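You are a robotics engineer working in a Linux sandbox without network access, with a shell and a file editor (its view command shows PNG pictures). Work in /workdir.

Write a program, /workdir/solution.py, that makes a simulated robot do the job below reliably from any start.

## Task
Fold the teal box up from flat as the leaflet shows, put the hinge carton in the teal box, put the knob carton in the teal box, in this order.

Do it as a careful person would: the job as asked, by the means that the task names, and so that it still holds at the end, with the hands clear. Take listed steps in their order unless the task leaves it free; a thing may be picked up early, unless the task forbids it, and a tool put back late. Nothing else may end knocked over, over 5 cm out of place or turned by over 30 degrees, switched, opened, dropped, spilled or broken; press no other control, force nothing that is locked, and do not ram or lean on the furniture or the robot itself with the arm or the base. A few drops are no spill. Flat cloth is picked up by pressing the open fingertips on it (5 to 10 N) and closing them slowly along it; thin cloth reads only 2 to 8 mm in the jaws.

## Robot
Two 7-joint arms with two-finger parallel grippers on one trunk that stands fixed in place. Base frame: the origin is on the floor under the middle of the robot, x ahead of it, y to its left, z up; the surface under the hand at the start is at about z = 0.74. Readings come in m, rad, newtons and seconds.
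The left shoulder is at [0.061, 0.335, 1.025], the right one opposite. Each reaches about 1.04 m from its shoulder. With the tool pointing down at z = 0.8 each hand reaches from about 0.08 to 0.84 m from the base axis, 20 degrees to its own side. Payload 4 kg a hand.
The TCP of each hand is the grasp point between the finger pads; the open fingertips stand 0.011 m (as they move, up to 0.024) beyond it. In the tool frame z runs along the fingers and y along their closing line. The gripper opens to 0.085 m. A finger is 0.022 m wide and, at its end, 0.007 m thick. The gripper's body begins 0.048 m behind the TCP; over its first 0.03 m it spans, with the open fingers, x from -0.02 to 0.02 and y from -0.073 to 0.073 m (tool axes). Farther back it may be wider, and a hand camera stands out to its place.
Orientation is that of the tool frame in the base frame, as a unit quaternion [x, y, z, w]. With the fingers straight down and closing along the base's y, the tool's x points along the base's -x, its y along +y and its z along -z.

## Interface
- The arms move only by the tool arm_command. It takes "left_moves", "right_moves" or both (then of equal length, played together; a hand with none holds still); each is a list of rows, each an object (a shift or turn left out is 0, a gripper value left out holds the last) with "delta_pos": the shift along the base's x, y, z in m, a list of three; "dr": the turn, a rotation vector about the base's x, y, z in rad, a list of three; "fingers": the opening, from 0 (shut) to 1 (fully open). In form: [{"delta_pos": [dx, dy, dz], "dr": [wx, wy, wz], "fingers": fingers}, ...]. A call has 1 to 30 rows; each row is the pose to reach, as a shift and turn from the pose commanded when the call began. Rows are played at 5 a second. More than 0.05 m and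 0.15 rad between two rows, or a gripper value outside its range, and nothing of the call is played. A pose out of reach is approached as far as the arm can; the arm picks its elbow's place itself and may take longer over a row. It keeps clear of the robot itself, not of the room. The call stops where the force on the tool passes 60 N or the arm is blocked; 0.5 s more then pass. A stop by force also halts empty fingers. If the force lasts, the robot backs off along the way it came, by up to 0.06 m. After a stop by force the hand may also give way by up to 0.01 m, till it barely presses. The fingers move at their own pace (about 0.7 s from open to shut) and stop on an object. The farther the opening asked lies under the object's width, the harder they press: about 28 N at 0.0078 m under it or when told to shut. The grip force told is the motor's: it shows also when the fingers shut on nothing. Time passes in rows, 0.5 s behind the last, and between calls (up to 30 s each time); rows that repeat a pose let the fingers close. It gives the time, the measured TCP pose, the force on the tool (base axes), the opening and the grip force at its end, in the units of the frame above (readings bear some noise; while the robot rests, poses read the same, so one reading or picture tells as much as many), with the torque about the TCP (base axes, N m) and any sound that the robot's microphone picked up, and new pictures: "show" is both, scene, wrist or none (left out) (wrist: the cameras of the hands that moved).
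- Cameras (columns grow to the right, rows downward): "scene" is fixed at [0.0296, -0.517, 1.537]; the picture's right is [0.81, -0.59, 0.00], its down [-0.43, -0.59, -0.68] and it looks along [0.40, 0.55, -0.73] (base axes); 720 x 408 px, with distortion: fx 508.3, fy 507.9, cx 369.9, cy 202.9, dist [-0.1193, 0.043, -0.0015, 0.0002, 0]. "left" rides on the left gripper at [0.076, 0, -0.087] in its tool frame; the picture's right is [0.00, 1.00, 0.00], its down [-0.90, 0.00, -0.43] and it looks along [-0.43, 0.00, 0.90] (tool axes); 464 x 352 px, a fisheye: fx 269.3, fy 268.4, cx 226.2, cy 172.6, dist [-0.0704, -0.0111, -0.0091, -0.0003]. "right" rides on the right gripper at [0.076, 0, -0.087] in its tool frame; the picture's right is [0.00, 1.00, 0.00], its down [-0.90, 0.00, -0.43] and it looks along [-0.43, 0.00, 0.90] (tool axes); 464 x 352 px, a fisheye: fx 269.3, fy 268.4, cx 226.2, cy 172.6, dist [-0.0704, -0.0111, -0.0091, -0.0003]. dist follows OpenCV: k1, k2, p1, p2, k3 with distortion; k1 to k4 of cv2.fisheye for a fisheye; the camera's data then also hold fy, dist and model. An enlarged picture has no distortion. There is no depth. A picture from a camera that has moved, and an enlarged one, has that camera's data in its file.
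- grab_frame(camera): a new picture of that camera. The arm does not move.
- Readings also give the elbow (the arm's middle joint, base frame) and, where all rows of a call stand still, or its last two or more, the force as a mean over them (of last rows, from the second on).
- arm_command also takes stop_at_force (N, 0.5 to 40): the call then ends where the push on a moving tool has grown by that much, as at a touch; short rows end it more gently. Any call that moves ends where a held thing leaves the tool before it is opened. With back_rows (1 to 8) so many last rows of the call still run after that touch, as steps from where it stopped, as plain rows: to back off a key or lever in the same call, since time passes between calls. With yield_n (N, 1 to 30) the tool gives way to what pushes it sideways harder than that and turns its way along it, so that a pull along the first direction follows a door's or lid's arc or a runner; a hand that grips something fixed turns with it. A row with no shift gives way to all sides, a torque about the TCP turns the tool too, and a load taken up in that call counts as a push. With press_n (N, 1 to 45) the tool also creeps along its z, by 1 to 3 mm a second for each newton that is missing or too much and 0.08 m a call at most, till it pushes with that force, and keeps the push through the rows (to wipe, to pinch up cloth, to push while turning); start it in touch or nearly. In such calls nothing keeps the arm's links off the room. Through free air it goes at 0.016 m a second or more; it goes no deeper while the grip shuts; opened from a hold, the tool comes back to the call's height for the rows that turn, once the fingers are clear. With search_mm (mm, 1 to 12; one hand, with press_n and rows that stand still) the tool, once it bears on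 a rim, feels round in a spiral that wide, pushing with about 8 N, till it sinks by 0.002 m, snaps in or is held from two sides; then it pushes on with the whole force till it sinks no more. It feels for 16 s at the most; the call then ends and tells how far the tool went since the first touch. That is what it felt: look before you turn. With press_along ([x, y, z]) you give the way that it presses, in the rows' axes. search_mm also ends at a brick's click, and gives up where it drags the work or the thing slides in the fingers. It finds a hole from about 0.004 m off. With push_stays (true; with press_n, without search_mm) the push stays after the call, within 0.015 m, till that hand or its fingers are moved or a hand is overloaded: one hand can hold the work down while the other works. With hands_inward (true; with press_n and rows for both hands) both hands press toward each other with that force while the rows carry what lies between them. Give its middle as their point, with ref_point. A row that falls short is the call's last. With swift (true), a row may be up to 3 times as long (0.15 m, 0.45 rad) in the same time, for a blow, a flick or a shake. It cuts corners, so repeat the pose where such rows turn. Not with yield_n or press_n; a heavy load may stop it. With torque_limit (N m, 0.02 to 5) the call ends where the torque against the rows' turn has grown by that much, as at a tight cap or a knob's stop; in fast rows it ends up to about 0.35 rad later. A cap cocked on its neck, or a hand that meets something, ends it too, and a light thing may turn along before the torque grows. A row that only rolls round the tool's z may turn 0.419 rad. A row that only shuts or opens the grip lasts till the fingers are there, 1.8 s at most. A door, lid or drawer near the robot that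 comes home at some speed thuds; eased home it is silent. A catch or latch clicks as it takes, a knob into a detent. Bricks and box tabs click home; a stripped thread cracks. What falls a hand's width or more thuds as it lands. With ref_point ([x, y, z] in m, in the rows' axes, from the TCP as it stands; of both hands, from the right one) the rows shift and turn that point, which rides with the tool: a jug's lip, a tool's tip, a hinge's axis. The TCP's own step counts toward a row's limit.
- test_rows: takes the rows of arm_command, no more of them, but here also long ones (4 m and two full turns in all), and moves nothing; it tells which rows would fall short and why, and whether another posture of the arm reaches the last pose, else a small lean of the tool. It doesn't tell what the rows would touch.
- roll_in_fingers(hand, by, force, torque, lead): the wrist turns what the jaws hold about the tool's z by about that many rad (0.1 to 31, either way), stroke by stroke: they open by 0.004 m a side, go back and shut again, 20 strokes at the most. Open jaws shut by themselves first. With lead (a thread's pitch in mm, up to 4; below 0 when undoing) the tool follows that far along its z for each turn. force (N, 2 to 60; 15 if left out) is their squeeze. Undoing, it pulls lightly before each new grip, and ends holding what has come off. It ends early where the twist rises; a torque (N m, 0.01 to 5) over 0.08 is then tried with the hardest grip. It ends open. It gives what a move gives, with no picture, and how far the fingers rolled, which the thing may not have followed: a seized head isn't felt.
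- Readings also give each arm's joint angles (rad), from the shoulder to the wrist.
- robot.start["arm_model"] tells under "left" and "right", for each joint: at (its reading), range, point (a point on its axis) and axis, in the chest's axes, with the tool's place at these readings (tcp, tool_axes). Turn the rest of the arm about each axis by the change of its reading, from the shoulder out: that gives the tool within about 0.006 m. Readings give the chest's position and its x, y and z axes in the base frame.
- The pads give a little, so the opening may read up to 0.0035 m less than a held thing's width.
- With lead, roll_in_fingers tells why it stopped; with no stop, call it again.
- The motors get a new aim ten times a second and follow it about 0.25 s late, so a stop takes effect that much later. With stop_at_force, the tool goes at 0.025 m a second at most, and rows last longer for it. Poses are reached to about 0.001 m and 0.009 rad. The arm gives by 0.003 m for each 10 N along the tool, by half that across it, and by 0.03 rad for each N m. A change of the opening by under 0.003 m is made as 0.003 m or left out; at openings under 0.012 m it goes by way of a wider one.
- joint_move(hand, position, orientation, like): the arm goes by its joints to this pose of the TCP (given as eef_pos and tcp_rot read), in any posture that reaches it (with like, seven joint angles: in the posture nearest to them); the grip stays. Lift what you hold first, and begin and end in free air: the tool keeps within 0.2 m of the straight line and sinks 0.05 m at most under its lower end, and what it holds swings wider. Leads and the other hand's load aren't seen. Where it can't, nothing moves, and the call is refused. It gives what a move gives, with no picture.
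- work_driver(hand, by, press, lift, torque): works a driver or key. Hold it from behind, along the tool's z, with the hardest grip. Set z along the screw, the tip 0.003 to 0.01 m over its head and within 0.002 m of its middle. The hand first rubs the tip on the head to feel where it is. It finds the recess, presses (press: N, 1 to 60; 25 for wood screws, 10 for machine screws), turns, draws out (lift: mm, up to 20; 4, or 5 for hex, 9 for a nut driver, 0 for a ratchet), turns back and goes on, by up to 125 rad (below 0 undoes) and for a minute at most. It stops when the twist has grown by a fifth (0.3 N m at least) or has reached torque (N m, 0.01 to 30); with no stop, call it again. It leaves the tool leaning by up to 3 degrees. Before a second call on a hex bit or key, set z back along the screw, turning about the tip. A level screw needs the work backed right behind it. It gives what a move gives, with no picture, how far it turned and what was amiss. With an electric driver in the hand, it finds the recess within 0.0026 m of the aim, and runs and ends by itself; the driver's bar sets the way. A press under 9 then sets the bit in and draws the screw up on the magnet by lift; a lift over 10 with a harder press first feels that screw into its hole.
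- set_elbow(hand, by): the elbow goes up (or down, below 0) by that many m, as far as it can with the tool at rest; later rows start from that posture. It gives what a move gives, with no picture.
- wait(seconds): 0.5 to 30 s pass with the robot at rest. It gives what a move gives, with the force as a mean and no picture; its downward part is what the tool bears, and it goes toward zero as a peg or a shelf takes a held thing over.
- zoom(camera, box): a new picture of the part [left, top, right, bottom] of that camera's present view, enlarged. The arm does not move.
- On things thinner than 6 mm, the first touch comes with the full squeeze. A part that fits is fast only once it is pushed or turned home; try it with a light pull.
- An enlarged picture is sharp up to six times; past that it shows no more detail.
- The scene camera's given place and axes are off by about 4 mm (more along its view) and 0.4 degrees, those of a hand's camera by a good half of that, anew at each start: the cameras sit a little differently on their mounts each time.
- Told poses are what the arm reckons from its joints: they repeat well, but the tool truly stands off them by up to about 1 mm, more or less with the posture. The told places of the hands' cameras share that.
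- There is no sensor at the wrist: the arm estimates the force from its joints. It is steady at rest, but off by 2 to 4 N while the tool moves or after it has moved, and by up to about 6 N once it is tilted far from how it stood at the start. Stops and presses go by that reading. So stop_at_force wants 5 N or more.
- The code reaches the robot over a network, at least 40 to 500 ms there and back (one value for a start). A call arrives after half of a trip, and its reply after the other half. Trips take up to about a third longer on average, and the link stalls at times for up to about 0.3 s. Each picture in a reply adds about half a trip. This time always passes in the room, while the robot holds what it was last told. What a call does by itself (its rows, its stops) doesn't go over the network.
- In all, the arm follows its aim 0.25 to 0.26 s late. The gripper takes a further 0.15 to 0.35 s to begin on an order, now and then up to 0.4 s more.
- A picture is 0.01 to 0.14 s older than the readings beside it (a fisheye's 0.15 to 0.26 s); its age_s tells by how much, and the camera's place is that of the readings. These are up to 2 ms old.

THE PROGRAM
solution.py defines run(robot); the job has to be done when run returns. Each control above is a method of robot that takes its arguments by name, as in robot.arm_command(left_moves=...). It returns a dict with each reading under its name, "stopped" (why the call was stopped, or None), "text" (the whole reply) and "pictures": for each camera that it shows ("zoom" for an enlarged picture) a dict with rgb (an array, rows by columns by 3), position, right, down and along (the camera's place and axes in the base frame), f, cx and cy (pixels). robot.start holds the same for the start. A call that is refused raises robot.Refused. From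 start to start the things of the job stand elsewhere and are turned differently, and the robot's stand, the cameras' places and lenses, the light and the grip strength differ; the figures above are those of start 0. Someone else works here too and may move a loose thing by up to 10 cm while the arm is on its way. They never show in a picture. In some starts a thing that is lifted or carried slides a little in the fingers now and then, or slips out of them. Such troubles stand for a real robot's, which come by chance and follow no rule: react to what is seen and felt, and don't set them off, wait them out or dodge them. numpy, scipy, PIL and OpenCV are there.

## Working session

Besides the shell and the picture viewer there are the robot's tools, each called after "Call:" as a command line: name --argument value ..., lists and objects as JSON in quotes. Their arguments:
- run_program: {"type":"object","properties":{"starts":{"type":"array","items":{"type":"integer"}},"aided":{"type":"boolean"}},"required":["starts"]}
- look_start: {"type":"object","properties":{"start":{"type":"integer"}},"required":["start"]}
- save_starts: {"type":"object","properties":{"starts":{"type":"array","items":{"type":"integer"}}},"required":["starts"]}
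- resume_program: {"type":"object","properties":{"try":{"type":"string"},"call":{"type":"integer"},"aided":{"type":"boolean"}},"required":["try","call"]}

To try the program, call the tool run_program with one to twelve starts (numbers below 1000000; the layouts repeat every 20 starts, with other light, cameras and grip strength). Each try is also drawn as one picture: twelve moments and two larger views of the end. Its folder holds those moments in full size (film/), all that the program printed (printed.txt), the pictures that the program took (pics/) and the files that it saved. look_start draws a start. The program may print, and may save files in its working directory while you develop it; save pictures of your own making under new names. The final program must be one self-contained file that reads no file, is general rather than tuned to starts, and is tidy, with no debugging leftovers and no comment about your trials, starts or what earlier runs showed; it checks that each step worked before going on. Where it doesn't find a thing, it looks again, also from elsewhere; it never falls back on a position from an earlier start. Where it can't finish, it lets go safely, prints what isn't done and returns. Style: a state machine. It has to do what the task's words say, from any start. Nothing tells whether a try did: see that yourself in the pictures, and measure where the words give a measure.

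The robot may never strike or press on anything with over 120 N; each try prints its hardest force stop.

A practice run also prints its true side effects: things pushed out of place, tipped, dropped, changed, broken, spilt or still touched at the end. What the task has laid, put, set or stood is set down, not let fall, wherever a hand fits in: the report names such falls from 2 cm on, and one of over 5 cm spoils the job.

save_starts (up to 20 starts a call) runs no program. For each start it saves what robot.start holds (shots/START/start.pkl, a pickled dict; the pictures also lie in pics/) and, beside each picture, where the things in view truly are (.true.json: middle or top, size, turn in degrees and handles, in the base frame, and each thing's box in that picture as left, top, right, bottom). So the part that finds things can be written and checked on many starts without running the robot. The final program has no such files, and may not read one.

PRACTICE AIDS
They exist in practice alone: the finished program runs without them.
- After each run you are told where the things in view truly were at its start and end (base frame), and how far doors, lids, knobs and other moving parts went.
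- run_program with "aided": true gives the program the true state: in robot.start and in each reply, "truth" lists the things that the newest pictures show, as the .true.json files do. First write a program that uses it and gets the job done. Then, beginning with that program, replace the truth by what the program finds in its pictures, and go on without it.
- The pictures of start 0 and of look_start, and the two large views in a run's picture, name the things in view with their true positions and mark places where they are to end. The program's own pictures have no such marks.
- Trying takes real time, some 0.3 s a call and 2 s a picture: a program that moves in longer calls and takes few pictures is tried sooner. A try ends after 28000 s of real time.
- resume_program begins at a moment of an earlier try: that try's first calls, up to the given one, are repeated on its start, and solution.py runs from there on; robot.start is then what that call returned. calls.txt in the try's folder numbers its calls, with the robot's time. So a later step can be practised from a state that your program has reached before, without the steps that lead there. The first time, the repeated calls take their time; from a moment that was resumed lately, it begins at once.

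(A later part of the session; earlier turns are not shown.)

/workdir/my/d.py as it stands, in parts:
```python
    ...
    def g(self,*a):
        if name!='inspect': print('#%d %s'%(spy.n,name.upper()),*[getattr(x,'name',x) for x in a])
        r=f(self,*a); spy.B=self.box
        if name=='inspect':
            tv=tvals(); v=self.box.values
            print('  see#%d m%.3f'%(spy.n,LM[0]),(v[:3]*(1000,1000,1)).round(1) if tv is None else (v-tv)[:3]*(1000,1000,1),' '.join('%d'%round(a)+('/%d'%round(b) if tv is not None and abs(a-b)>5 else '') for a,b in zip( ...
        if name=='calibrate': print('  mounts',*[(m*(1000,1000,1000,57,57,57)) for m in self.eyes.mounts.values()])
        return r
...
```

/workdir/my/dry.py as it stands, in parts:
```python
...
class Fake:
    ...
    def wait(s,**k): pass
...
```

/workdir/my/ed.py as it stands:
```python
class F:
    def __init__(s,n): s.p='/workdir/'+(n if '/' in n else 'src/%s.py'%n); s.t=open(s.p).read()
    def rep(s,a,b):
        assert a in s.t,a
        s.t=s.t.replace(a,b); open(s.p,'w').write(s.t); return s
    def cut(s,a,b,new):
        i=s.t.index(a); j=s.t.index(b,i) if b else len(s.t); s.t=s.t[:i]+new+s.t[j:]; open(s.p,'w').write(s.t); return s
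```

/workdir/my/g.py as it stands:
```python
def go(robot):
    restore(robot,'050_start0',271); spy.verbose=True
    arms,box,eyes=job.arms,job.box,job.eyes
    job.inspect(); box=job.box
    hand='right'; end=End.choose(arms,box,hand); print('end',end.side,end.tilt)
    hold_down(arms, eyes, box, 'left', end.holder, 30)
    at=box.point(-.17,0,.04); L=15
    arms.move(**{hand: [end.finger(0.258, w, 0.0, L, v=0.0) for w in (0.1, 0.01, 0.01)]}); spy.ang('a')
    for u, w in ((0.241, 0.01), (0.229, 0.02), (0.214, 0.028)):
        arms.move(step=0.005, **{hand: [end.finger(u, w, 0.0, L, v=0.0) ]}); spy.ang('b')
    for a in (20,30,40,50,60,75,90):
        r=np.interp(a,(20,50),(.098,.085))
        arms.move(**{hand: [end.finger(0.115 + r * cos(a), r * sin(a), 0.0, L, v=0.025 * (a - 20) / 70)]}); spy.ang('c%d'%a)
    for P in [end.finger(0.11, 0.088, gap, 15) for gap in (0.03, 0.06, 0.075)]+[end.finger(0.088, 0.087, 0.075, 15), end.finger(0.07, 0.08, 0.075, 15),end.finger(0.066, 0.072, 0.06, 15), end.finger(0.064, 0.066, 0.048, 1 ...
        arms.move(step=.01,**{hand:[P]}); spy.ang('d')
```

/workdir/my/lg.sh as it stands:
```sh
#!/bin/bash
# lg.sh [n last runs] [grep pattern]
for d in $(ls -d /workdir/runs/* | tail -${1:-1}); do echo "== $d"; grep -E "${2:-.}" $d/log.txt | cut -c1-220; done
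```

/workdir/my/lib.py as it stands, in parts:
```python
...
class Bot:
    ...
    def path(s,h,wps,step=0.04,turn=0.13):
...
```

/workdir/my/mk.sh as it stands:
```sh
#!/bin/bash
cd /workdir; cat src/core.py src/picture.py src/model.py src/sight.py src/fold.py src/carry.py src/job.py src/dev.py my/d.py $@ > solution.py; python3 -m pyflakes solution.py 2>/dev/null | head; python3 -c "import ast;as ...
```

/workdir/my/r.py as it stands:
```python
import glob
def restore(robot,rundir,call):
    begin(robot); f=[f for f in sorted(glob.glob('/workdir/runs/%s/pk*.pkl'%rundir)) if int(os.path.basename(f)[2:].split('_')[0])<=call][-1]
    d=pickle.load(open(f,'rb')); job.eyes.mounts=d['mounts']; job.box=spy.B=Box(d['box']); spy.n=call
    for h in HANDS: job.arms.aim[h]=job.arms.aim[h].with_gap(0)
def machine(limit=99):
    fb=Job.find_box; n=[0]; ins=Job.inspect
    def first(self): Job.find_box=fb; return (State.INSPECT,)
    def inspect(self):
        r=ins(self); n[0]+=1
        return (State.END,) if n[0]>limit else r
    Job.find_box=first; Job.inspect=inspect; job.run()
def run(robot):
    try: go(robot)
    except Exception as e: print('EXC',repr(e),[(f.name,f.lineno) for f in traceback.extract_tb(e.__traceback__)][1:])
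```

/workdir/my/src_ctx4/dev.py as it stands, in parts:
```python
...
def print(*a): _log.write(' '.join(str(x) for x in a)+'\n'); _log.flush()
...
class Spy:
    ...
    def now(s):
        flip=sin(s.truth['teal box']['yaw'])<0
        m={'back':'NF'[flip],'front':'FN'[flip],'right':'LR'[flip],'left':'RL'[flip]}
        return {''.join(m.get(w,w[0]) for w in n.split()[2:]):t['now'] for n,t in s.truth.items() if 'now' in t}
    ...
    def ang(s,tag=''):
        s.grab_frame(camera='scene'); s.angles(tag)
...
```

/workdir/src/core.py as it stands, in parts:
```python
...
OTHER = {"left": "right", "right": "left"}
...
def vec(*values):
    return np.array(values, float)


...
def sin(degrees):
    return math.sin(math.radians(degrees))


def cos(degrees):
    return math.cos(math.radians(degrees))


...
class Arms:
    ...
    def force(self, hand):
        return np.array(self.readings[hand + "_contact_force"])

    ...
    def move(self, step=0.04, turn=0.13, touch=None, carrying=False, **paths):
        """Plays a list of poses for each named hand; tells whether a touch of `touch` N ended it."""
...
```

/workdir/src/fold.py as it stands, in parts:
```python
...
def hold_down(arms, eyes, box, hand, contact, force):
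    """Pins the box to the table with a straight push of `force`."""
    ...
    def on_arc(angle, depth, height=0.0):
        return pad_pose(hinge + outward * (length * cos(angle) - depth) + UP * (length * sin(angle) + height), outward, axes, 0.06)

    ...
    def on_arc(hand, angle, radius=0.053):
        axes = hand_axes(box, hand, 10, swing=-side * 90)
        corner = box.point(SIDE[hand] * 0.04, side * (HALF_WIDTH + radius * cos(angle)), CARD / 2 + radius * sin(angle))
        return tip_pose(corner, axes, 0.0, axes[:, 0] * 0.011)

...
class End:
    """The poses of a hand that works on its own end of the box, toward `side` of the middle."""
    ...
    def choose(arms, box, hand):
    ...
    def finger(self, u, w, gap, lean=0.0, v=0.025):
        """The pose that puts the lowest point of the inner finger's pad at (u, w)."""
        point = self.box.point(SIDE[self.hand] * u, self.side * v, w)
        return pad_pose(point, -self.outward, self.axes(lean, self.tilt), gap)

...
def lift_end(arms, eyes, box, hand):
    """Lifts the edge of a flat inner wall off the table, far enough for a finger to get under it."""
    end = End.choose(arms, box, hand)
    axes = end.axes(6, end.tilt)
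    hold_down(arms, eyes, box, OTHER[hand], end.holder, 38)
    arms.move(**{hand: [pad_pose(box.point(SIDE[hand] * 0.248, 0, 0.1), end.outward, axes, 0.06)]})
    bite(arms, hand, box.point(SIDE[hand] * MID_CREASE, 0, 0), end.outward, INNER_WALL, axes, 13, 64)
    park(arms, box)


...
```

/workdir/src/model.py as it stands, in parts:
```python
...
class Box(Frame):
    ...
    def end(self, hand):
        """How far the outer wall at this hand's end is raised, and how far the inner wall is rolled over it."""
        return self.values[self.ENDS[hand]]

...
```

Call:
resume_program --try "050_start0" --call 271 --aided true

```text
start 0: the program ran to its end; ended at 535 s after 12 calls; force stops 0; side effects: kit box is still touched; picture: runs/052_start0/film.png
truly, at the start (base frame, m): teal box middle [0.465, -0.081, 0.741], turned 47.0 degrees; hinge carton middle [0.482, 0.276, 0.754], turned 142.0 degrees; teal box inside top [0.462, -0.079, 0.743], turned 47.0 degrees; knob carton middle [0.379, -0.346, 0.754], turned -152.0 degrees; teal box left front ear middle [0.444, -0.246, 0.741], turned to 0.0 degrees (shut 90.0, open 0.0); teal box left wall top middle [0.346, -0.209, 0.741], turned to 0.0 degrees (shut 90.0, open 0.0); teal box left outer wall middle [0.37, -0.184, 0.741], turned to 0.0 degrees (shut 90.0, open 0.0); teal box left inner wall middle [0.323, -0.234, 0.741], turned to 0.0 degrees (shut 90.0, open 0.0); teal box right back ear middle [0.486, 0.083, 0.741], turned to 0.0 degrees (shut 90.0, open 0.0); teal box front wall middle [0.537, -0.148, 0.741], turned to 0.0 degrees (shut 90.0, open 0.0); teal box back wall middle [0.393, -0.014, 0.741], turned to 0.0 degrees (shut 90.0, open 0.0); teal box right outer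 wall middle [0.561, 0.021, 0.741], turned to 0.0 degrees (shut 90.0, open 0.0); teal box right wall top middle [0.584, 0.047, 0.741], turned to 0.0 degrees (shut 90.0, open 0.0); teal box right inner wall middle [0.608, 0.072, 0.741], turned to 0.0 degrees (shut 90.0, open 0.0); teal box left back ear middle [0.302, -0.114, 0.741], turned to 0.0 degrees (shut 90.0, open 0.0); teal box right front ear middle [0.628, -0.049, 0.741], turned to 0.0 degrees (shut 90.0, open 0.0)
truly, at the end (base frame, m): teal box middle [0.467, -0.083, 0.741], turned 45.0 degrees; hinge carton middle [0.482, 0.276, 0.754], turned 142.0 degrees; teal box inside top [0.464, -0.08, 0.743], turned 45.0 degrees; knob carton middle [0.379, -0.346, 0.754], turned -152.0 degrees; teal box front wall middle [0.515, -0.131, 0.773], turned to 87.9 degrees (shut 90.0, open 0.0); teal box right inner wall middle [0.539, -0.011, 0.773], turned to 89.5 degrees (shut 90.0, open 0.0); teal box right front ear middle [0.568, -0.035, 0.773], turned to 89.6 degrees (shut 90.0, open 0.0); teal box right outer wall middle [0.544, -0.006, 0.773], turned to 89.6 degrees (shut 90.0, open 0.0); teal box right wall top middle [0.542, -0.009, 0.805], turned to 89.9 degrees (shut 90.0, open 0.0); teal box back wall middle [0.42, -0.036, 0.773], turned to 90.7 degrees (shut 90.0, open 0.0); teal box right back ear middle [0.516, 0.017, 0.771], turned to 89.6 degrees (shut 90.0, open 0.0); teal box left inner wall middle [0.322, -0.228, 0.757], turned to 29.2 degrees (shut 90.0, open 0.0); teal box left front ear middle [0.415, -0.19, 0.773], turned to 76.0 degrees (shut 90.0, open 0.0); teal box left wall top middle [0.343, -0.207, 0.742], turned to 0.0 degrees (shut 90.0, open 0.0); teal box left back ear middle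 [0.362, -0.136, 0.771], turned to 77.7 degrees (shut 90.0, open 0.0); teal box left outer wall middle [0.368, -0.182, 0.742], turned to 0.0 degrees (shut 90.0, open 0.0)
truly, parts that move: teal box left front ear turns from 90 (shut) to 0 (open) degrees: 0 at the start, 0 to 76 on the way, 76 at the end; teal box left wall top turns from 90 (shut) to 0 (open) degrees: 0 at the start, 0 to 0 on the way, 0 at the end; teal box left outer wall turns from 90 (shut) to 0 (open) degrees: 0 at the start, 0 to 0 on the way, 0 at the end; teal box left inner wall turns from 90 (shut) to 0 (open) degrees: 0 at the start, 0 to 29.2 on the way, 29.2 at the end; teal box right back ear turns from 90 (shut) to 0 (open) degrees: 0 at the start, 0 to 89.6 on the way, 89.6 at the end; teal box front wall turns from 90 (shut) to 0 (open) degrees: 0 at the start, 0 to 87.9 on the way, 87.9 at the end; teal box back wall turns from 90 (shut) to 0 (open) degrees: 0 at the start, 0 to 90.7 on the way, 90.7 at the end; teal box right outer wall turns from 90 (shut) to 0 (open) degrees: 0 at the start, 0 to 89.6 on the way, 89.6 at the end
```

```bash
cd /workdir && my/lg.sh | sed -e 's/l:24[^r]*//' -e 's/Fw=.*Nw=[0-9]*//' | tail -n +10
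```

```text
#283 l:25,-12,3.5 e0,-7,20 F-3,0,26 r:-258,11,97.8 e0,0,86 F0,-2,2  right hand out of reach, approached as far as the arm can: row 5 (row 5: joint 4 at its end (1 is at the shoul
EXC Setback('a pose was out of reach') [('go', 1426), ('move', 206)]
```

```bash
cd /workdir && sed -i 's/L=15/L=0/; s/end.finger(0.11, 0.088, gap, 15) for gap in (0.03, 0.06, 0.075)/end.finger(0.11, 0.088, gap, gap*200) for gap in (0.03, 0.06, 0.075)/' my/g.py && my/mk.sh my/r.py my/g.py
```

```text
(no output)
```

Call:
resume_program --try "050_start0" --call 271 --aided true

```text
start 0: the program ran to its end; ended at 557 s after 48 calls; force stops 0; side effects: kit box is still touched; kit box left back ear is still touched; picture: runs/053_start0/film.png
truly, at the start (base frame, m): teal box middle [0.465, -0.081, 0.741], turned 47.0 degrees; hinge carton middle [0.482, 0.276, 0.754], turned 142.0 degrees; teal box inside top [0.462, -0.079, 0.743], turned 47.0 degrees; knob carton middle [0.379, -0.346, 0.754], turned -152.0 degrees; teal box left front ear middle [0.444, -0.246, 0.741], turned to 0.0 degrees (shut 90.0, open 0.0); teal box left wall top middle [0.346, -0.209, 0.741], turned to 0.0 degrees (shut 90.0, open 0.0); teal box left outer wall middle [0.37, -0.184, 0.741], turned to 0.0 degrees (shut 90.0, open 0.0); teal box left inner wall middle [0.323, -0.234, 0.741], turned to 0.0 degrees (shut 90.0, open 0.0); teal box right back ear middle [0.486, 0.083, 0.741], turned to 0.0 degrees (shut 90.0, open 0.0); teal box front wall middle [0.537, -0.148, 0.741], turned to 0.0 degrees (shut 90.0, open 0.0); teal box back wall middle [0.393, -0.014, 0.741], turned to 0.0 degrees (shut 90.0, open 0.0); teal box right outer wall middle [0.561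, 0.021, 0.741], turned to 0.0 degrees (shut 90.0, open 0.0); teal box right wall top middle [0.584, 0.047, 0.741], turned to 0.0 degrees (shut 90.0, open 0.0); teal box right inner wall middle [0.608, 0.072, 0.741], turned to 0.0 degrees (shut 90.0, open 0.0); teal box left back ear middle [0.302, -0.114, 0.741], turned to 0.0 degrees (shut 90.0, open 0.0); teal box right front ear middle [0.628, -0.049, 0.741], turned to 0.0 degrees (shut 90.0, open 0.0)
truly, at the end (base frame, m): teal box middle [0.467, -0.083, 0.741], turned 45.0 degrees; hinge carton middle [0.482, 0.276, 0.754], turned 142.0 degrees; teal box inside top [0.464, -0.08, 0.743], turned 45.0 degrees; knob carton middle [0.379, -0.346, 0.754], turned -152.0 degrees; teal box left back ear middle [0.364, -0.133, 0.772], turned to 83.8 degrees (shut 90.0, open 0.0); teal box front wall middle [0.515, -0.131, 0.773], turned to 87.9 degrees (shut 90.0, open 0.0); teal box right inner wall middle [0.539, -0.011, 0.773], turned to 89.5 degrees (shut 90.0, open 0.0); teal box right front ear middle [0.568, -0.035, 0.773], turned to 89.6 degrees (shut 90.0, open 0.0); teal box right outer wall middle [0.544, -0.006, 0.773], turned to 89.5 degrees (shut 90.0, open 0.0); teal box left front ear middle [0.415, -0.19, 0.773], turned to 76.2 degrees (shut 90.0, open 0.0); teal box right wall top middle [0.542, -0.009, 0.805], turned to 89.9 degrees (shut 90.0, open 0.0); teal box back wall middle [0.42, -0.035, 0.773], turned to 88.7 degrees (shut 90.0, open 0.0); teal box left outer wall middle [0.368, -0.182, 0.743], turned to 3.0 degrees (shut 90.0, open 0.0); teal box right back ear middle [0.515, 0.018, 0.772], turned to 89.6 degrees (shut 90.0, open 0.0); teal box left wall top middle [0.344, -0.207, 0.745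], turned to -0.9 degrees (shut 90.0, open 0.0); teal box left inner wall middle [0.325, -0.225, 0.767], turned to 41.9 degrees (shut 90.0, open 0.0)
truly, parts that move: teal box left front ear turns from 90 (shut) to 0 (open) degrees: 0 at the start, 0 to 76.2 on the way, 76.2 at the end; teal box left wall top turns from 90 (shut) to 0 (open) degrees: 0 at the start, -0.9 to 13 on the way, -0.9 at the end; teal box left outer wall turns from 90 (shut) to 0 (open) degrees: 0 at the start, 0 to 18.7 on the way, 3 at the end; teal box left inner wall turns from 90 (shut) to 0 (open) degrees: 0 at the start, 0 to 86 on the way, 41.9 at the end; teal box right back ear turns from 90 (shut) to 0 (open) degrees: 0 at the start, 0 to 89.6 on the way, 89.6 at the end; teal box front wall turns from 90 (shut) to 0 (open) degrees: 0 at the start, 0 to 87.9 on the way, 87.9 at the end; teal box back wall turns from 90 (shut) to 0 (open) degrees: 0 at the start, 0 to 90.7 on the way, 88.7 at the end; teal box right outer wall turns from 90 (shut) to 0 (open) degrees: 0 at the start, 0 to 89.6 on the way, 89.5 at the end
```

```bash
cd /workdir && my/lg.sh | sed -e 's/l:2[45][^r]*//' -e 's/Fw=.*Nw=[0-9]*//' | tail -n +10
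```

```text
  > a d0,0,-0.3   RFe=76 RNe=78 Riw=29
#284 r:-243,11,12.4 e-3,0,1 F-8,-3,4 
  > b d0,0,-0.3   RFe=76 RNe=78 Riw=30
#286 r:-229,12,22.2 e-1,1,0 F-3,-3,0 
  > b d0,0,-0.3   RFe=76 RNe=78 Riw=46 Rwt=5
#288 r:-213,10,30.2 e0,0,0 F-4,-2,3 
  > b d0,0,-0.3   RFe=76 RNe=78 Riw=60 Rwt=9
#290 r:-208,11,35.6 e-1,1,0 F-4,-1,2 
  > c20 d0,0,-0.3   RFe=76 RNe=78 Riw=62 Row=3 Rwt=10
#292 r:-196,15,48.9 e0,1,0 F-3,-3,0 
  > c30 d0,0,-0.3   RFe=76 RNe=78 Riw=63 Row=10 Rwt=11
#294 r:-183,18,59.3 e-1,1,0 F-4,-4,0 
  > c40 d0,0,-0.3   RFe=76 RNe=78 Riw=67 Row=16 Rwt=12
#296 r:-170,22,66.8 e0,1,0 F-4,-3,0 
  > c50 d0,0,-0.3   RFe=76 RNe=79 Riw=77 Row=19 Rwt=13
#298 r:-157,25,75.3 e0,0,0 F-1,-2,1 
  > c60 d0,0,-0.3   RFe=76 RNe=79 Riw=86 Row=18 Rwt=12
#300 r:-136,31,83.7 e0,1,0 F-1,-2,0 
  > c75 d0,0,-0.3   RFe=76 RNe=79 Riw=42 Row=3 Rwt=-1
#302 r:-114,36,86.4 e0,1,0 F-1,-1,1 
  > c90 d0,0,-0.3   RFe=76 RNe=79 Riw=42 Row=3 Rwt=-1
#304 r:-125,36,88.2 e0,1,0 F0,-2,1 o30.0 
  > d d0,0,-0.3   RFe=76 RNe=79 Riw=42 Row=3 Rwt=-1
#306 r:-140,37,84.1 e0,1,1 F0,-3,1 o60.0 
  > d d0,0,-0.3   RFe=76 RNe=79 Riw=42 Row=3 Rwt=-1
#308 r:-146,36,80.2 e0,1,0 F-1,-3,1 o74.8 
  > d d0,0,-0.3   RFe=76 RNe=79 Riw=42 Row=3 Rwt=-1
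#310 r:-124,36,79.1 e0,1,0 F0,-3,1 o74.8 
  > d d0,0,-0.3   RFe=76 RNe=79 Riw=42 Row=3 Rwt=-1
#312 r:-106,36,71.8 e0,0,0 F-1,-2,2 o74.8 
  > d d0,0,-0.3   RFe=76 RNe=79 Riw=42 Row=3 Rwt=-1
#314 r:-95,35,66.5 e0,0,0 F0,-2,2 o60.0 c34
  > d d0,0,-0.3   RFe=76 RNe=79 Riw=42 Row=3 Rwt=-1
#316 r:-88,36,61.7 e0,1,0 F0,-2,2 o48.0 c29
  > d d0,0,-0.3   RFe=76 RNe=83 Riw=42 Row=3 Rwt=-1
#318 r:-88,36,53.1 e0,0,0 F-1,-3,1 o44.8 c22
  > d d0,0,-0.3   RFe=76 RNe=84 Riw=42 Row=3 Rwt=-1
```

```bash
cd /workdir && python3 - <<'EOF'
t=open('my/g.py').read()
t=t.replace("((0.241, 0.01), (0.229, 0.02), (0.214, 0.028))","((0.241, 0.01), (0.229, 0.02), (0.214, 0.028),(0.2,0.028))")
t=t.replace("(20,30,40,50,60,75,90)","(25,35,45,55,65,75,90)").replace("r=np.interp(a,(20,50),(.098,.085))","r=np.interp(a,(25,35),(.08,.075))")
t=t.replace("end.finger(0.11, 0.088, gap, gap*200) for gap in (0.03, 0.06, 0.075)","end.finger(0.11, 0.08, gap, gap*200) for gap in (0.03, 0.06, 0.075)").replace("end.finger(0.088, 0.087,","end.finger(0.088, 0.082,")
open('my/g.py','w').write(t)
EOF
my/mk.sh my/r.py my/g.py
```

```text
(no output)
```

Call:
resume_program --try "050_start0" --call 271 --aided true

```text
start 0: the program ran to its end; ended at 558 s after 50 calls; force stops 0; side effects: kit box is still touched; kit box left back ear is still touched; picture: runs/054_start0/film.png
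truly, at the start (base frame, m): teal box middle [0.465, -0.081, 0.741], turned 47.0 degrees; hinge carton middle [0.482, 0.276, 0.754], turned 142.0 degrees; teal box inside top [0.462, -0.079, 0.743], turned 47.0 degrees; knob carton middle [0.379, -0.346, 0.754], turned -152.0 degrees; teal box left front ear middle [0.444, -0.246, 0.741], turned to 0.0 degrees (shut 90.0, open 0.0); teal box left wall top middle [0.346, -0.209, 0.741], turned to 0.0 degrees (shut 90.0, open 0.0); teal box left outer wall middle [0.37, -0.184, 0.741], turned to 0.0 degrees (shut 90.0, open 0.0); teal box left inner wall middle [0.323, -0.234, 0.741], turned to 0.0 degrees (shut 90.0, open 0.0); teal box right back ear middle [0.486, 0.083, 0.741], turned to 0.0 degrees (shut 90.0, open 0.0); teal box front wall middle [0.537, -0.148, 0.741], turned to 0.0 degrees (shut 90.0, open 0.0); teal box back wall middle [0.393, -0.014, 0.741], turned to 0.0 degrees (shut 90.0, open 0.0); teal box right outer wall middle [0.561, 0.021, 0.741], turned to 0.0 degrees (shut 90.0, open 0.0); teal box right wall top middle [0.584, 0.047, 0.741], turned to 0.0 degrees (shut 90.0, open 0.0); teal box right inner wall middle [0.608, 0.072, 0.741], turned to 0.0 degrees (shut 90.0, open 0.0); teal box left back ear middle [0.302, -0.114, 0.741], turned to 0.0 degrees (shut 90.0, open 0.0); teal box right front ear middle [0.628, -0.049, 0.741], turned to 0.0 degrees (shut 90.0, open 0.0)
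truly, at the end (base frame, m): teal box middle [0.467, -0.083, 0.741], turned 45.0 degrees; hinge carton middle [0.482, 0.276, 0.754], turned 142.0 degrees; teal box inside top [0.464, -0.08, 0.743], turned 45.0 degrees; knob carton middle [0.379, -0.346, 0.754], turned -152.0 degrees; teal box left back ear middle [0.364, -0.133, 0.772], turned to 84.1 degrees (shut 90.0, open 0.0); teal box front wall middle [0.515, -0.131, 0.773], turned to 87.9 degrees (shut 90.0, open 0.0); teal box right inner wall middle [0.539, -0.011, 0.773], turned to 89.5 degrees (shut 90.0, open 0.0); teal box right front ear middle [0.568, -0.035, 0.773], turned to 89.6 degrees (shut 90.0, open 0.0); teal box right outer wall middle [0.544, -0.006, 0.773], turned to 89.5 degrees (shut 90.0, open 0.0); teal box left front ear middle [0.415, -0.189, 0.773], turned to 76.0 degrees (shut 90.0, open 0.0); teal box right wall top middle [0.542, -0.009, 0.805], turned to 89.9 degrees (shut 90.0, open 0.0); teal box back wall middle [0.42, -0.036, 0.773], turned to 89.2 degrees (shut 90.0, open 0.0); teal box left outer wall middle [0.368, -0.182, 0.742], turned to 1.1 degrees (shut 90.0, open 0.0); teal box right back ear middle [0.515, 0.018, 0.772], turned to 89.6 degrees (shut 90.0, open 0.0); teal box left wall top middle [0.343, -0.206, 0.743], turned to -0.5 degrees (shut 90.0, open 0.0); teal box left inner wall middle [0.327, -0.222, 0.767], turned to 51.1 degrees (shut 90.0, open 0.0)
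truly, parts that move: teal box left front ear turns from 90 (shut) to 0 (open) degrees: 0 at the start, 0 to 76 on the way, 76 at the end; teal box left wall top turns from 90 (shut) to 0 (open) degrees: 0 at the start, -0.5 to 11.6 on the way, -0.5 at the end; teal box left outer wall turns from 90 (shut) to 0 (open) degrees: 0 at the start, 0 to 15.5 on the way, 1.1 at the end; teal box left inner wall turns from 90 (shut) to 0 (open) degrees: 0 at the start, 0 to 101.9 on the way, 51.1 at the end; teal box right back ear turns from 90 (shut) to 0 (open) degrees: 0 at the start, 0 to 89.6 on the way, 89.6 at the end; teal box front wall turns from 90 (shut) to 0 (open) degrees: 0 at the start, 0 to 87.9 on the way, 87.9 at the end; teal box back wall turns from 90 (shut) to 0 (open) degrees: 0 at the start, 0 to 90.7 on the way, 89.2 at the end; teal box right outer wall turns from 90 (shut) to 0 (open) degrees: 0 at the start, 0 to 89.6 on the way, 89.5 at the end
```

```bash
cd /workdir && my/lg.sh | sed -e 's/l:2[45][^r]*//' -e 's/LFe=.*Lwt=[0-9]*//' | tail -n +10 | paste - - | cut -c1-170
```

```text
  > a d0,0,-0.3  Fw=88  Nw=91 RFe=76 RNe=78 Riw=29	#284 r:-243,11,12.6 e-3,1,1 F-8,-4,4 
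  > b d0,0,-0.3  Fw=88  Nw=91 RFe=76 RNe=78 Riw=30	#286 r:-229,12,22.4 e-1,1,0 F-3,-4,1 
  > b d0,0,-0.3  Fw=88  Nw=91 RFe=76 RNe=78 Riw=46 Rwt=5	#288 r:-213,10,30.6 e0,0,1 F-4,-3,3 
  > b d0,0,-0.3  Fw=88  Nw=91 RFe=76 RNe=78 Riw=60 Rwt=9	#290 r:-200,11,29.7 e0,0,0 F-4,-1,2 
  > b d0,0,-0.3  Fw=88  Nw=91 RFe=76 RNe=78 Riw=71 Rwt=11	#292 r:-188,13,36.7 e-1,1,1 F-3,-3,2 
  > c25 d0,0,-0.3  Fw=88  Nw=91 RFe=76 RNe=78 Riw=78 Row=6 Rwt=11	#294 r:-176,16,45.3 e0,1,0 F-3,-3,1 
  > c35 d0,0,-0.3  Fw=88  Nw=90 RFe=76 RNe=78 Riw=85 Row=12 Rwt=12	#296 r:-168,20,55.2 e0,1,0 F-3,-1,0 
  > c45 d0,0,-0.3  Fw=88  Nw=89 RFe=76 RNe=78 Riw=89 Row=16 Rwt=12	#298 r:-158,24,63.7 e0,1,0 F-2,-1,1 
  > c55 d0,0,-0.3  Fw=88  Nw=89 RFe=76 RNe=78 Riw=95 Row=15 Rwt=11	#300 r:-146,27,69.8 e1,1,0 F-2,-1,1 
  > c65 d0,0,-0.3  Fw=88  Nw=89 RFe=76 RNe=78 Riw=102 Row=13 Rwt=11	#302 r:-134,31,74.7 e0,1,0 F-1,-2,1 
  > c75 d0,0,-0.3  Fw=88  Nw=89 RFe=76 RNe=78 Riw=51 Row=1	#304 r:-115,37,76.7 e0,2,0 F-2,0,1 
  > c90 d0,0,-0.3  Fw=88  Nw=89 RFe=76 RNe=78 Riw=51 Row=1	#306 r:-124,36,80.2 e0,1,0 F-1,-2,2 o30.0 
  > d d0,0,-0.3  Fw=88  Nw=89 RFe=76 RNe=78 Riw=51 Row=1	#308 r:-140,36,75.4 e0,1,0 F-1,-2,2 o60.0 
  > d d0,0,-0.3  Fw=88  Nw=89 RFe=76 RNe=78 Riw=51 Row=1	#310 r:-146,36,72.4 e0,0,0 F1,-3,1 o74.8 
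  > d d0,0,-0.3  Fw=88  Nw=89 RFe=76 RNe=78 Riw=51 Row=1	#312 r:-124,36,73.9 e0,1,0 F0,-1,1 o74.8 
  > d d0,0,-0.3  Fw=88  Nw=89 RFe=76 RNe=78 Riw=51 Row=1	#314 r:-107,37,71.6 e0,1,0 F0,-2,2 o74.8 
  > d d0,0,-0.3  Fw=88  Nw=89 RFe=76 RNe=78 Riw=51 Row=1	#316 r:-94,37,65.6 e1,1,0 F-1,-1,2 o60.0 c35
  > d d0,0,-0.3  Fw=88  Nw=89 RFe=76 RNe=78 Riw=51 Row=1	#318 r:-87,36,61.1 e0,1,-1 F-1,-2,1 o48.0 c29
  > d d0,0,-0.3  Fw=88  Nw=89 RFe=76 RNe=84 Riw=51 Row=1	#320 r:-88,36,53.0 e0,1,0 F-2,-3,1 o44.8 c21
  > d d0,0,-0.3  Fw=88  Nw=89 RFe=76 RNe=84 Riw=51 Row=1	
```

```bash
cd /workdir && python3 - <<'EOF'
import sys; sys.path.insert(0,'my')
from ed import F
f=F('fold')
f.rep("""    arms.move(**{hand: [on_arc(a, *stance) for a in np.arange(158, -10, -10)[::-1]]})
""","""    arms.move(**{hand: [on_arc(a, *stance) for a in np.arange(158, -10, -10)[::-1]]})
    arms.robot.wait(seconds=6)
""")
f.rep("""        arms.move(**{hand: [end.finger(0.115 + 0.102 * cos(a), 0.102 * sin(a), 0.0, v=0.025 * (a - 20) / 70) for a in range(20, 95, 5)]})
""","""        for aa in (range(20,45,5),range(45,60,5),range(60,75,5),range(75,95,5)):
            arms.move(**{hand: [end.finger(0.115 + 0.102 * cos(a), 0.102 * sin(a), 0.0, v=0.025 * (a - 20) / 70) for a in aa]}); spy.ang('arc%d'%aa[-1])
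""")
EOF
cat > my/g.py <<'EOF'
def go(robot):
    restore(robot,'050_start0',112); machine(8)
EOF
my/mk.sh my/r.py my/g.py
```

```text
(no output)
```

Call:
resume_program --try "050_start0" --call 112 --aided true

```text
start 0: the program ran to its end; ended at 619 s after 216 calls; force stops 0; side effects: none; picture: runs/055_start0/film.png
truly, at the start (base frame, m): teal box middle [0.465, -0.081, 0.741], turned 47.0 degrees; hinge carton middle [0.482, 0.276, 0.754], turned 142.0 degrees; teal box inside top [0.462, -0.079, 0.743], turned 47.0 degrees; knob carton middle [0.379, -0.346, 0.754], turned -152.0 degrees; teal box left front ear middle [0.444, -0.246, 0.741], turned to 0.0 degrees (shut 90.0, open 0.0); teal box left wall top middle [0.346, -0.209, 0.741], turned to 0.0 degrees (shut 90.0, open 0.0); teal box left outer wall middle [0.37, -0.184, 0.741], turned to 0.0 degrees (shut 90.0, open 0.0); teal box left inner wall middle [0.323, -0.234, 0.741], turned to 0.0 degrees (shut 90.0, open 0.0); teal box right back ear middle [0.486, 0.083, 0.741], turned to 0.0 degrees (shut 90.0, open 0.0); teal box front wall middle [0.537, -0.148, 0.741], turned to 0.0 degrees (shut 90.0, open 0.0); teal box back wall middle [0.393, -0.014, 0.741], turned to 0.0 degrees (shut 90.0, open 0.0); teal box right outer wall middle [0.561, 0.021, 0.741], turned to 0.0 degrees (shut 90.0, open 0.0); teal box right wall top middle [0.584, 0.047, 0.741], turned to 0.0 degrees (shut 90.0, open 0.0); teal box right inner wall middle [0.608, 0.072, 0.741], turned to 0.0 degrees (shut 90.0, open 0.0); teal box left back ear middle [0.302, -0.114, 0.741], turned to 0.0 degrees (shut 90.0, open 0.0); teal box right front ear middle [0.628, -0.049, 0.741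], turned to 0.0 degrees (shut 90.0, open 0.0)
truly, at the end (base frame, m): teal box middle [0.475, -0.085, 0.741], turned 45.0 degrees; hinge carton middle [0.482, 0.276, 0.754], turned 142.0 degrees; teal box inside top [0.472, -0.082, 0.743], turned 45.0 degrees; knob carton middle [0.379, -0.346, 0.754], turned -152.0 degrees; teal box right wall top middle [0.55, -0.011, 0.805], turned to 90.1 degrees (shut 90.0, open 0.0); teal box left wall top middle [0.4, -0.159, 0.805], turned to 90.0 degrees (shut 90.0, open 0.0); teal box right outer wall middle [0.552, -0.009, 0.773], turned to 89.6 degrees (shut 90.0, open 0.0); teal box right inner wall middle [0.547, -0.014, 0.773], turned to 89.2 degrees (shut 90.0, open 0.0); teal box left outer wall middle [0.398, -0.162, 0.773], turned to 89.6 degrees (shut 90.0, open 0.0); teal box left inner wall middle [0.403, -0.157, 0.773], turned to 89.3 degrees (shut 90.0, open 0.0); teal box right front ear middle [0.576, -0.037, 0.772], turned to 89.6 degrees (shut 90.0, open 0.0); teal box left front ear middle [0.427, -0.185, 0.772], turned to 89.6 degrees (shut 90.0, open 0.0); leaflet middle [0.781, 0.004, 0.873], turned -92.0 degrees; teal box back wall middle [0.428, -0.038, 0.773], turned to 89.9 degrees (shut 90.0, open 0.0); teal box front wall middle [0.522, -0.133, 0.773], turned to 89.3 degrees (shut 90.0, open 0.0)
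truly, parts that move: teal box left front ear turns from 90 (shut) to 0 (open) degrees: 0 at the start, -17.1 to 157.1 on the way, 89.6 at the end; teal box left wall top turns from 90 (shut) to 0 (open) degrees: 0 at the start, -0.1 to 91.2 on the way, 90 at the end; teal box left outer wall turns from 90 (shut) to 0 (open) degrees: 0 at the start, 0 to 90.5 on the way, 89.6 at the end; teal box left inner wall turns from 90 (shut) to 0 (open) degrees: 0 at the start, 0 to 126.4 on the way, 89.3 at the end; teal box right back ear turns from 90 (shut) to 0 (open) degrees: 0 at the start, -22.7 to 153.4 on the way, 89.6 at the end; teal box front wall turns from 90 (shut) to 0 (open) degrees: 0 at the start, 0 to 142.5 on the way, 89.3 at the end; teal box back wall turns from 90 (shut) to 0 (open) degrees: 0 at the start, 0 to 144.6 on the way, 89.9 at the end; teal box right outer wall turns from 90 (shut) to 0 (open) degrees: 0 at the start, 0 to 91.7 on the way, 89.6 at the end
```

```bash
cd /workdir && my/lg.sh | cut -c1-150
```

```text
== /workdir/runs/055_start0
  see#115 m0.000 [ 1.5 -1.4  0.2] 81/0 85 -5 -11 -5 -10 2 -4 1 -2
#115 FOLD_EAR right -1
  see#137 m0.000 [ 1.8 -1.   0.2] 77 85 -5 -11 93 -10 1 -3 2 -3
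#137 FOLD_EAR left -1
  see#156 m0.000 [ 1.9 -1.4  0.2] 75 85 94 -11 93 -11 3 -5 2 -3
#156 FOLD_EAR left 1
  see#175 m0.000 [ 0.8 -1.9  0.2] 76 77 94 90 94 -11 3 -5 2 -4
#175 FOLD_EAR right 1
  see#195 m0.000 [ 1.6 -1.1  0.1] 76 77 94 91 93 93 3 -6/0 3 -4
#195 LIFT_END left
sunk -0.5 lag 2.4
  see#218 m0.000 [ 1.1 -1.5  0.1] 76 77 93 90 94 94 1 29 3 -5
#218 ROLL_END left
  > arc40 d0,2,-0.1  Fw=75 LFe=92 LNe=90 Liw=61 Low=16 Lwt=10 Nw=78 RFe=92 RNe=92
  > arc55 d0,2,-0.1  Fw=75 LFe=92 LNe=90 Liw=61 Low=29 Lwt=11 Nw=78 RFe=92 RNe=92
  > arc70 d0,2,-0.1  Fw=75 LFe=92 LNe=90 Liw=63 Low=39 Lwt=11 Nw=78 RFe=92 RNe=92
  > arc90 d0,2,-0.1  Fw=75 LFe=92 LNe=90 Liw=65 Low=56 Lwt=11 Nw=78 RFe=92 RNe=92
#236 r:-25,11,100.4 e0,0,0 F-1,-2,1 c8
pinch 0.0092
#249 l:105,-26,17.8 e0,-1,17 F-5,2,2 o9.6  heard: click, click stopped in row 11 (left hand): the held thing left the tool; the commanded pose is now 
  > press gap 0.009 F 28 37 d0,5,-0.1  Fw=88 LFe=90 LNe=90 Liw=89 Low=90 Lwt=91 Nw=90 RFe=90 RNe=92
  see#264 m0.000 [-0.5 -0.1  1. ] 88 91 92 90 92 93 90 177 2 -3
#264 LIFT_END right
sunk 0.2 lag 1.5
  see#288 m0.000 [ 1.2 -0.9  0.2] 89 90 88 90 92 93 90 177 1 28
#288 ROLL_END right
  > arc40 d0,2,-0.2  Fw=88 LFe=90 LNe=90 Liw=89 Low=90 Lwt=90 Nw=90 RFe=90 RNe=92 Riw=58 Row=17 Rwt=10
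  > arc55 d0,2,-0.2  Fw=88 LFe=90 LNe=90 Liw=89 Low=90 Lwt=90 Nw=90 RFe=90 RNe=92 Riw=59 Row=29 Rwt=11
  > arc70 d0,2,-0.2  Fw=88 LFe=90 LNe=90 Liw=89 Low=90 Lwt=90 Nw=90 RFe=90 RNe=92 Riw=61 Row=41 Rwt=11
  > arc90 d0,2,-0.2  Fw=88 LFe=90 LNe=90 Liw=89 Low=90 Lwt=90 Nw=90 RFe=90 RNe=92 Riw=63 Row=58 Rwt=11
pinch 0.0092
#314 r:-104,24,17.0 e0,0,16 F-3,-1,4 o9.6  heard: click, click stopped in row 9 (right hand): the held thing left the tool; the commanded pose is now 
  > press gap 0.009 F 41 41 d1,-4,-0.2  Fw=89 LFe=90 LNe=90 Liw=89 Low=90 Lwt=90 Nw=90 RFe=90 RNe=90 Riw=89 Row=90 Rwt=91
  see#328 m0.000 [ 0.   0.3 -0. ] 89 91 96/90 91 86 94 91 177 90 178
```

```bash
cd /workdir && cat > my/g.py <<'EOF'
def go(robot):
    restore(robot,'055_start0',288); spy.verbose=False
    arms,box,eyes=job.arms,job.box,job.eyes
    job.inspect(); box=job.box
    hand='right'; end=End.choose(arms,box,hand); print('end',end.side,end.tilt)
    hold_down(arms, eyes, box, 'left', end.holder, 30)
    def mv(u,w,gap,lean,v=.025):
        arms.move(step=.01,**{hand:[end.finger(u,w,gap,lean,v=v)]}); spy.grab_frame(camera='scene'); n=spy.now(); a,b,c=n['Row'],n['Rwt'],n['Riw']
        B=vec(108,1.5)+63.5*vec(cos(a),sin(a)); C=B+6.8*vec(cos(a+b),sin(a+b)); d=vec(cos(a+b+c),sin(a+b+c))
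        print(vec(u,w,gap)*1000,'ang',vec(a,b,c),'B',B,'edge',C+60.5*d,'s=%.0f'%((vec(u,w)*1000-C)@d),'F',arms.force(hand)@box.axes)
    arms.move(**{hand: [end.finger(0.258, w, 0.0, v=0.0) for w in (0.1, 0.01, 0.01)]})
    for u, w in ((0.241, 0.01), (0.229, 0.022), (0.214, 0.028)): mv(u,w,0,0,0)
    for a in (20,30,40,50,60,75,90):
        r=np.interp(a,(20,50),(.098,.09)); mv(0.115 + r * cos(a), r * sin(a), 0.0, 0, v=0.025 * (a - 20) / 70)
    for P in [(.11,.09,.03,6),(.11,.09,.06,12),(.105,.089,.075,15),(.09,.085,.075,15),(.08,.078,.062,15),(.072,.071,.052,15),(.064,.066,.048,15),(.066,.055,.045,10)]: mv(*P)
EOF
my/mk.sh my/r.py my/g.py
```

```text
(no output)
```

Call:
resume_program --try "055_start0" --call 288 --aided true

```text
start 0: the program ran to its end; ended at 596 s after 48 calls; force stops 0; side effects: kit box is still touched; kit box left side is still touched; kit box left inner is still touched; picture: runs/056_start0/film.png
truly, at the start (base frame, m): teal box middle [0.465, -0.081, 0.741], turned 47.0 degrees; hinge carton middle [0.482, 0.276, 0.754], turned 142.0 degrees; teal box inside top [0.462, -0.079, 0.743], turned 47.0 degrees; knob carton middle [0.379, -0.346, 0.754], turned -152.0 degrees; teal box left front ear middle [0.444, -0.246, 0.741], turned to 0.0 degrees (shut 90.0, open 0.0); teal box left wall top middle [0.346, -0.209, 0.741], turned to 0.0 degrees (shut 90.0, open 0.0); teal box left outer wall middle [0.37, -0.184, 0.741], turned to 0.0 degrees (shut 90.0, open 0.0); teal box left inner wall middle [0.323, -0.234, 0.741], turned to 0.0 degrees (shut 90.0, open 0.0); teal box right back ear middle [0.486, 0.083, 0.741], turned to 0.0 degrees (shut 90.0, open 0.0); teal box front wall middle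 [0.537, -0.148, 0.741], turned to 0.0 degrees (shut 90.0, open 0.0); teal box back wall middle [0.393, -0.014, 0.741], turned to 0.0 degrees (shut 90.0, open 0.0); teal box right outer wall middle [0.561, 0.021, 0.741], turned to 0.0 degrees (shut 90.0, open 0.0); teal box right wall top middle [0.584, 0.047, 0.741], turned to 0.0 degrees (shut 90.0, open 0.0); teal box right inner wall middle [0.608, 0.072, 0.741], turned to 0.0 degrees (shut 90.0, open 0.0); teal box left back ear middle [0.302, -0.114, 0.741], turned to 0.0 degrees (shut 90.0, open 0.0); teal box right front ear middle [0.628, -0.049, 0.741], turned to 0.0 degrees (shut 90.0, open 0.0)
truly, at the end (base frame, m): teal box middle [0.47, -0.082, 0.741], turned 45.0 degrees; hinge carton middle [0.482, 0.276, 0.754], turned 142.0 degrees; teal box inside top [0.467, -0.079, 0.743], turned 45.0 degrees; knob carton middle [0.379, -0.346, 0.754], turned -152.0 degrees; teal box left wall top middle [0.392, -0.16, 0.808], turned to 9.6 degrees (shut 90.0, open 0.0); teal box left inner wall middle [0.412, -0.139, 0.8], turned to 104.3 degrees (shut 90.0, open 0.0); teal box left back ear middle [0.37, -0.13, 0.772], turned to 91.9 degrees (shut 90.0, open 0.0); teal box left outer wall middle [0.392, -0.16, 0.773], turned to 87.9 degrees (shut 90.0, open 0.0); teal box front wall middle [0.517, -0.13, 0.773], turned to 87.9 degrees (shut 90.0, open 0.0); teal box right inner wall middle [0.541, -0.011, 0.773], turned to 89.2 degrees (shut 90.0, open 0.0); teal box right front ear middle [0.571, -0.035, 0.773], turned to 89.6 degrees (shut 90.0, open 0.0); teal box left front ear middle [0.422, -0.183, 0.773], turned to 90.3 degrees (shut 90.0, open 0.0); teal box right outer wall middle [0.546, -0.006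, 0.773], turned to 89.6 degrees (shut 90.0, open 0.0); teal box right wall top middle [0.544, -0.008, 0.805], turned to 90.1 degrees (shut 90.0, open 0.0); teal box back wall middle [0.422, -0.035, 0.773], turned to 89.8 degrees (shut 90.0, open 0.0); teal box right back ear middle [0.518, 0.018, 0.772], turned to 89.6 degrees (shut 90.0, open 0.0)
truly, parts that move: teal box left front ear turns from 90 (shut) to 0 (open) degrees: 0 at the start, -5.1 to 157.1 on the way, 90.3 at the end; teal box left wall top turns from 90 (shut) to 0 (open) degrees: 0 at the start, -0.1 to 11.7 on the way, 9.6 at the end; teal box left outer wall turns from 90 (shut) to 0 (open) degrees: 0 at the start, 0 to 87.9 on the way, 87.9 at the end; teal box left inner wall turns from 90 (shut) to 0 (open) degrees: 0 at the start, 0 to 104.4 on the way, 104.3 at the end; teal box right back ear turns from 90 (shut) to 0 (open) degrees: 0 at the start, -9.5 to 153.4 on the way, 89.6 at the end; teal box front wall turns from 90 (shut) to 0 (open) degrees: 0 at the start, 0 to 91 on the way, 87.9 at the end; teal box back wall turns from 90 (shut) to 0 (open) degrees: 0 at the start, 0 to 91.6 on the way, 89.8 at the end; teal box right outer wall turns from 90 (shut) to 0 (open) degrees: 0 at the start, 0 to 91.7 on the way, 89.6 at the end
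```

```bash
cd /workdir && my/lg.sh | cut -c1-150
```

```text
== /workdir/runs/056_start0
  see#291 m0.000 [ 0.9 -0.9  0.4] 88 90 91 91 92 94 90 177 1 28
end 1 10
[241.  10.   0.] ang [-0.  -0.1 28.6] B [171.5   1.5] edge [231.5  30.4] s=59 F [-8.7 -4.5  4.1]
[229.  22.   0.] ang [-0.   4.8 45.5] B [171.5   1.5] edge [216.9  48.6] s=48 F [-4.2 -1.5  2.3]
[214.  28.   0.] ang [-0.   8.4 59.1] B [171.5   1.5] edge [201.4  58.4] s=37 F [-4.5 -1.3  4.3]
[207.1  33.5   0. ] ang [ 1.4 10.6 62.6] B [171.5   3.1] edge [194.2  62.8] s=36 F [-3.3 -1.2  1.5]
[197.6  47.7   0. ] ang [10.  10.7 62. ] B [170.5  12.5] edge [184.6  74.9] s=35 F [-1.9 -3.3  0.9]
[186.   59.6   0. ] ang [17.  11.2 63.1] B [168.7  20.1] edge [173.3  83.8] s=36 F [-4.  -2.6  0.8]
[172.9  68.9   0. ] ang [24.1 11.7 66.8] B [166.   27.4] edge [158.3  90.4] s=36 F [-3.8 -2.3  0.4]
[160.   77.9   0. ] ang [30.6 11.4 69.4] B [162.7  33.8] edge [145.6  94.7] s=40 F [-3.3 -2.2 -0.3]
[138.3  86.9   0. ] ang [40.3 11.  75.2] B [156.4  42.6] edge [124.7  96.5] s=45 F [-2.2 -0.9  1.6]
[115.  90.   0.] ang [50.5 10.7 80. ] B [148.4  50.5] edge [104.5  94.4] s=50 F [-2.3 -2.4  2.6]
[110.  90.  30.] ang [52.2 10.3 82.1] B [146.9  51.7] edge [100.7  92.8] s=51 F [-1.7 -1.5  1.7]
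[110.  90.  60.] ang [49.   9.5 85.6] B [149.7  49.4] edge [104.2  90.7] s=55 F [ 0.3 -2.6  2.2]
[105.  89.  75.] ang [51.   9.4 87.5] B [148.   50.8] edge [100.1  88.9] s=56 F [-1.1 -2.2  0.7]
[90. 85. 75.] ang [59.8  9.4 89.9] B [139.9  56.4] edge [85.8 84.3] s=57 F [-2.3 -2.2  1.4]
[80. 78. 62.] ang [63.7  9.7 95.5] B [136.1  58.4] edge [78.7 76.6] s=60 F [-1.6 -1.7  2.8]
[72. 71. 52.] ang [76.6  8.6 94.8] B [122.7  63.3] edge [62.8 70. ] s=51 F [-2.8 -1.9  1.6]
[64. 66. 48.] ang [87.8  7.7 92. ] B [110.4  65. ] edge [49.8 63.8] s=46 F [-2.1 -2.   2.3]
[66. 55. 45.] ang [ 87.9   9.6 104.3] B [110.3  65. ] edge [53.3 49.2] s=47 F [-1.1 -2.4  2.4]
```

```bash
cd /workdir && python3 - <<'EOF'
t=open('my/g.py').read()
i=t.index("    for P in [(.11")
t=t[:i]+"    for P in [(.112,.088,.03,8),(.11,.086,.06,16),(.106,.082,.072,22),(.1,.077,.06,22),(.095,.075,.05,22),(.085,.072,.048,20),(.075,.069,.047,17),(.064,.066,.048,15),(.066,.055,.045,10)]: mv(*P)\n"
t=t.replace("288","218").replace("hand='right'","hand='left'").replace("box, 'left', end","box, OTHER[hand], end").replace("n['Row'],n['Rwt'],n['Riw']","[n[hand[0].upper()+k] for k in ('ow','wt','iw')]").replace("arms.force(hand)@box.axes","arms.force(hand)@box.axes,vec(n['Fw'],n['Nw'])")
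open('my/g.py','w').write(t)
EOF
my/mk.sh my/r.py my/g.py
```

```text
(no output)
```

Call:
resume_program --try "055_start0" --call 218 --aided true

```text
start 0: the program ran to its end; ended at 476 s after 49 calls; force stops 0; side effects: kit box is still touched; kit box right side is still touched; kit box right inner is still touched; picture: runs/057_start0/film.png
truly, at the start (base frame, m): teal box middle [0.465, -0.081, 0.741], turned 47.0 degrees; hinge carton middle [0.482, 0.276, 0.754], turned 142.0 degrees; teal box inside top [0.462, -0.079, 0.743], turned 47.0 degrees; knob carton middle [0.379, -0.346, 0.754], turned -152.0 degrees; teal box left front ear middle [0.444, -0.246, 0.741], turned to 0.0 degrees (shut 90.0, open 0.0); teal box left wall top middle [0.346, -0.209, 0.741], turned to 0.0 degrees (shut 90.0, open 0.0); teal box left outer wall middle [0.37, -0.184, 0.741], turned to 0.0 degrees (shut 90.0, open 0.0); teal box left inner wall middle [0.323, -0.234, 0.741], turned to 0.0 degrees (shut 90.0, open 0.0); teal box right back ear middle [0.486, 0.083, 0.741], turned to 0.0 degrees (shut 90.0, open 0.0); teal box front wall middle [0.537, -0.148, 0.741], turned to 0.0 degrees (shut 90.0, open 0.0); teal box back wall middle [0.393, -0.014, 0.741], turned to 0.0 degrees (shut 90.0, open 0.0); teal box right outer wall middle [0.561, 0.021, 0.741], turned to 0.0 degrees (shut 90.0, open 0.0); teal box right wall top middle [0.584, 0.047, 0.741], turned to 0.0 degrees (shut 90.0, open 0.0); teal box right inner wall middle [0.608, 0.072, 0.741], turned to 0.0 degrees (shut 90.0, open 0.0); teal box left back ear middle [0.302, -0.114, 0.741], turned to 0.0 degrees (shut 90.0, open 0.0); teal box right front ear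 middle [0.628, -0.049, 0.741], turned to 0.0 degrees (shut 90.0, open 0.0)
truly, at the end (base frame, m): teal box middle [0.469, -0.086, 0.741], turned 46.0 degrees; hinge carton middle [0.482, 0.276, 0.754], turned 142.0 degrees; teal box inside top [0.466, -0.083, 0.743], turned 46.0 degrees; knob carton middle [0.379, -0.346, 0.754], turned -152.0 degrees; teal box right wall top middle [0.544, -0.008, 0.808], turned to 9.2 degrees (shut 90.0, open 0.0); teal box right inner wall middle [0.523, -0.03, 0.8], turned to 102.2 degrees (shut 90.0, open 0.0); teal box right front ear middle [0.574, -0.043, 0.778], turned to 91.4 degrees (shut 90.0, open 0.0); teal box right outer wall middle [0.544, -0.008, 0.773], turned to 90.0 degrees (shut 90.0, open 0.0); teal box back wall middle [0.416, -0.035, 0.772], turned to 77.6 degrees (shut 90.0, open 0.0); teal box left back ear middle [0.366, -0.13, 0.777], turned to 92.2 degrees (shut 90.0, open 0.0); teal box right back ear middle [0.51, 0.02, 0.777], turned to 89.9 degrees (shut 90.0, open 0.0); teal box front wall middle [0.523, -0.138, 0.772], turned to 75.0 degrees (shut 90.0, open 0.0); teal box left front ear middle [0.43, -0.192, 0.778], turned to 91.9 degrees (shut 90.0, open 0.0); teal box left outer wall middle [0.372, -0.187, 0.742], turned to 0.0 degrees (shut 90.0, open 0.0); teal box left wall top middle [0.348, -0.212, 0.742], turned to -0.0 degrees (shut 90.0, open 0.0); teal box left inner wall middle [0.324, -0.237, 0.742], turned to -0.0 degrees (shut 90.0, open 0.0)
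truly, parts that move: teal box left front ear turns from 90 (shut) to 0 (open) degrees: 0 at the start, -5.1 to 157.1 on the way, 91.9 at the end; teal box left wall top turns from 90 (shut) to 0 (open) degrees: 0 at the start, 0 to 0 on the way, -0 at the end; teal box left outer wall turns from 90 (shut) to 0 (open) degrees: 0 at the start, 0 to 0 on the way, 0 at the end; teal box left inner wall turns from 90 (shut) to 0 (open) degrees: 0 at the start, 0 to 0 on the way, -0 at the end; teal box right back ear turns from 90 (shut) to 0 (open) degrees: 0 at the start, -9.5 to 153.4 on the way, 89.9 at the end; teal box front wall turns from 90 (shut) to 0 (open) degrees: 0 at the start, 0 to 81.2 on the way, 75 at the end; teal box back wall turns from 90 (shut) to 0 (open) degrees: 0 at the start, 0 to 85.3 on the way, 77.6 at the end; teal box right outer wall turns from 90 (shut) to 0 (open) degrees: 0 at the start, 0 to 90 on the way, 90 at the end
```

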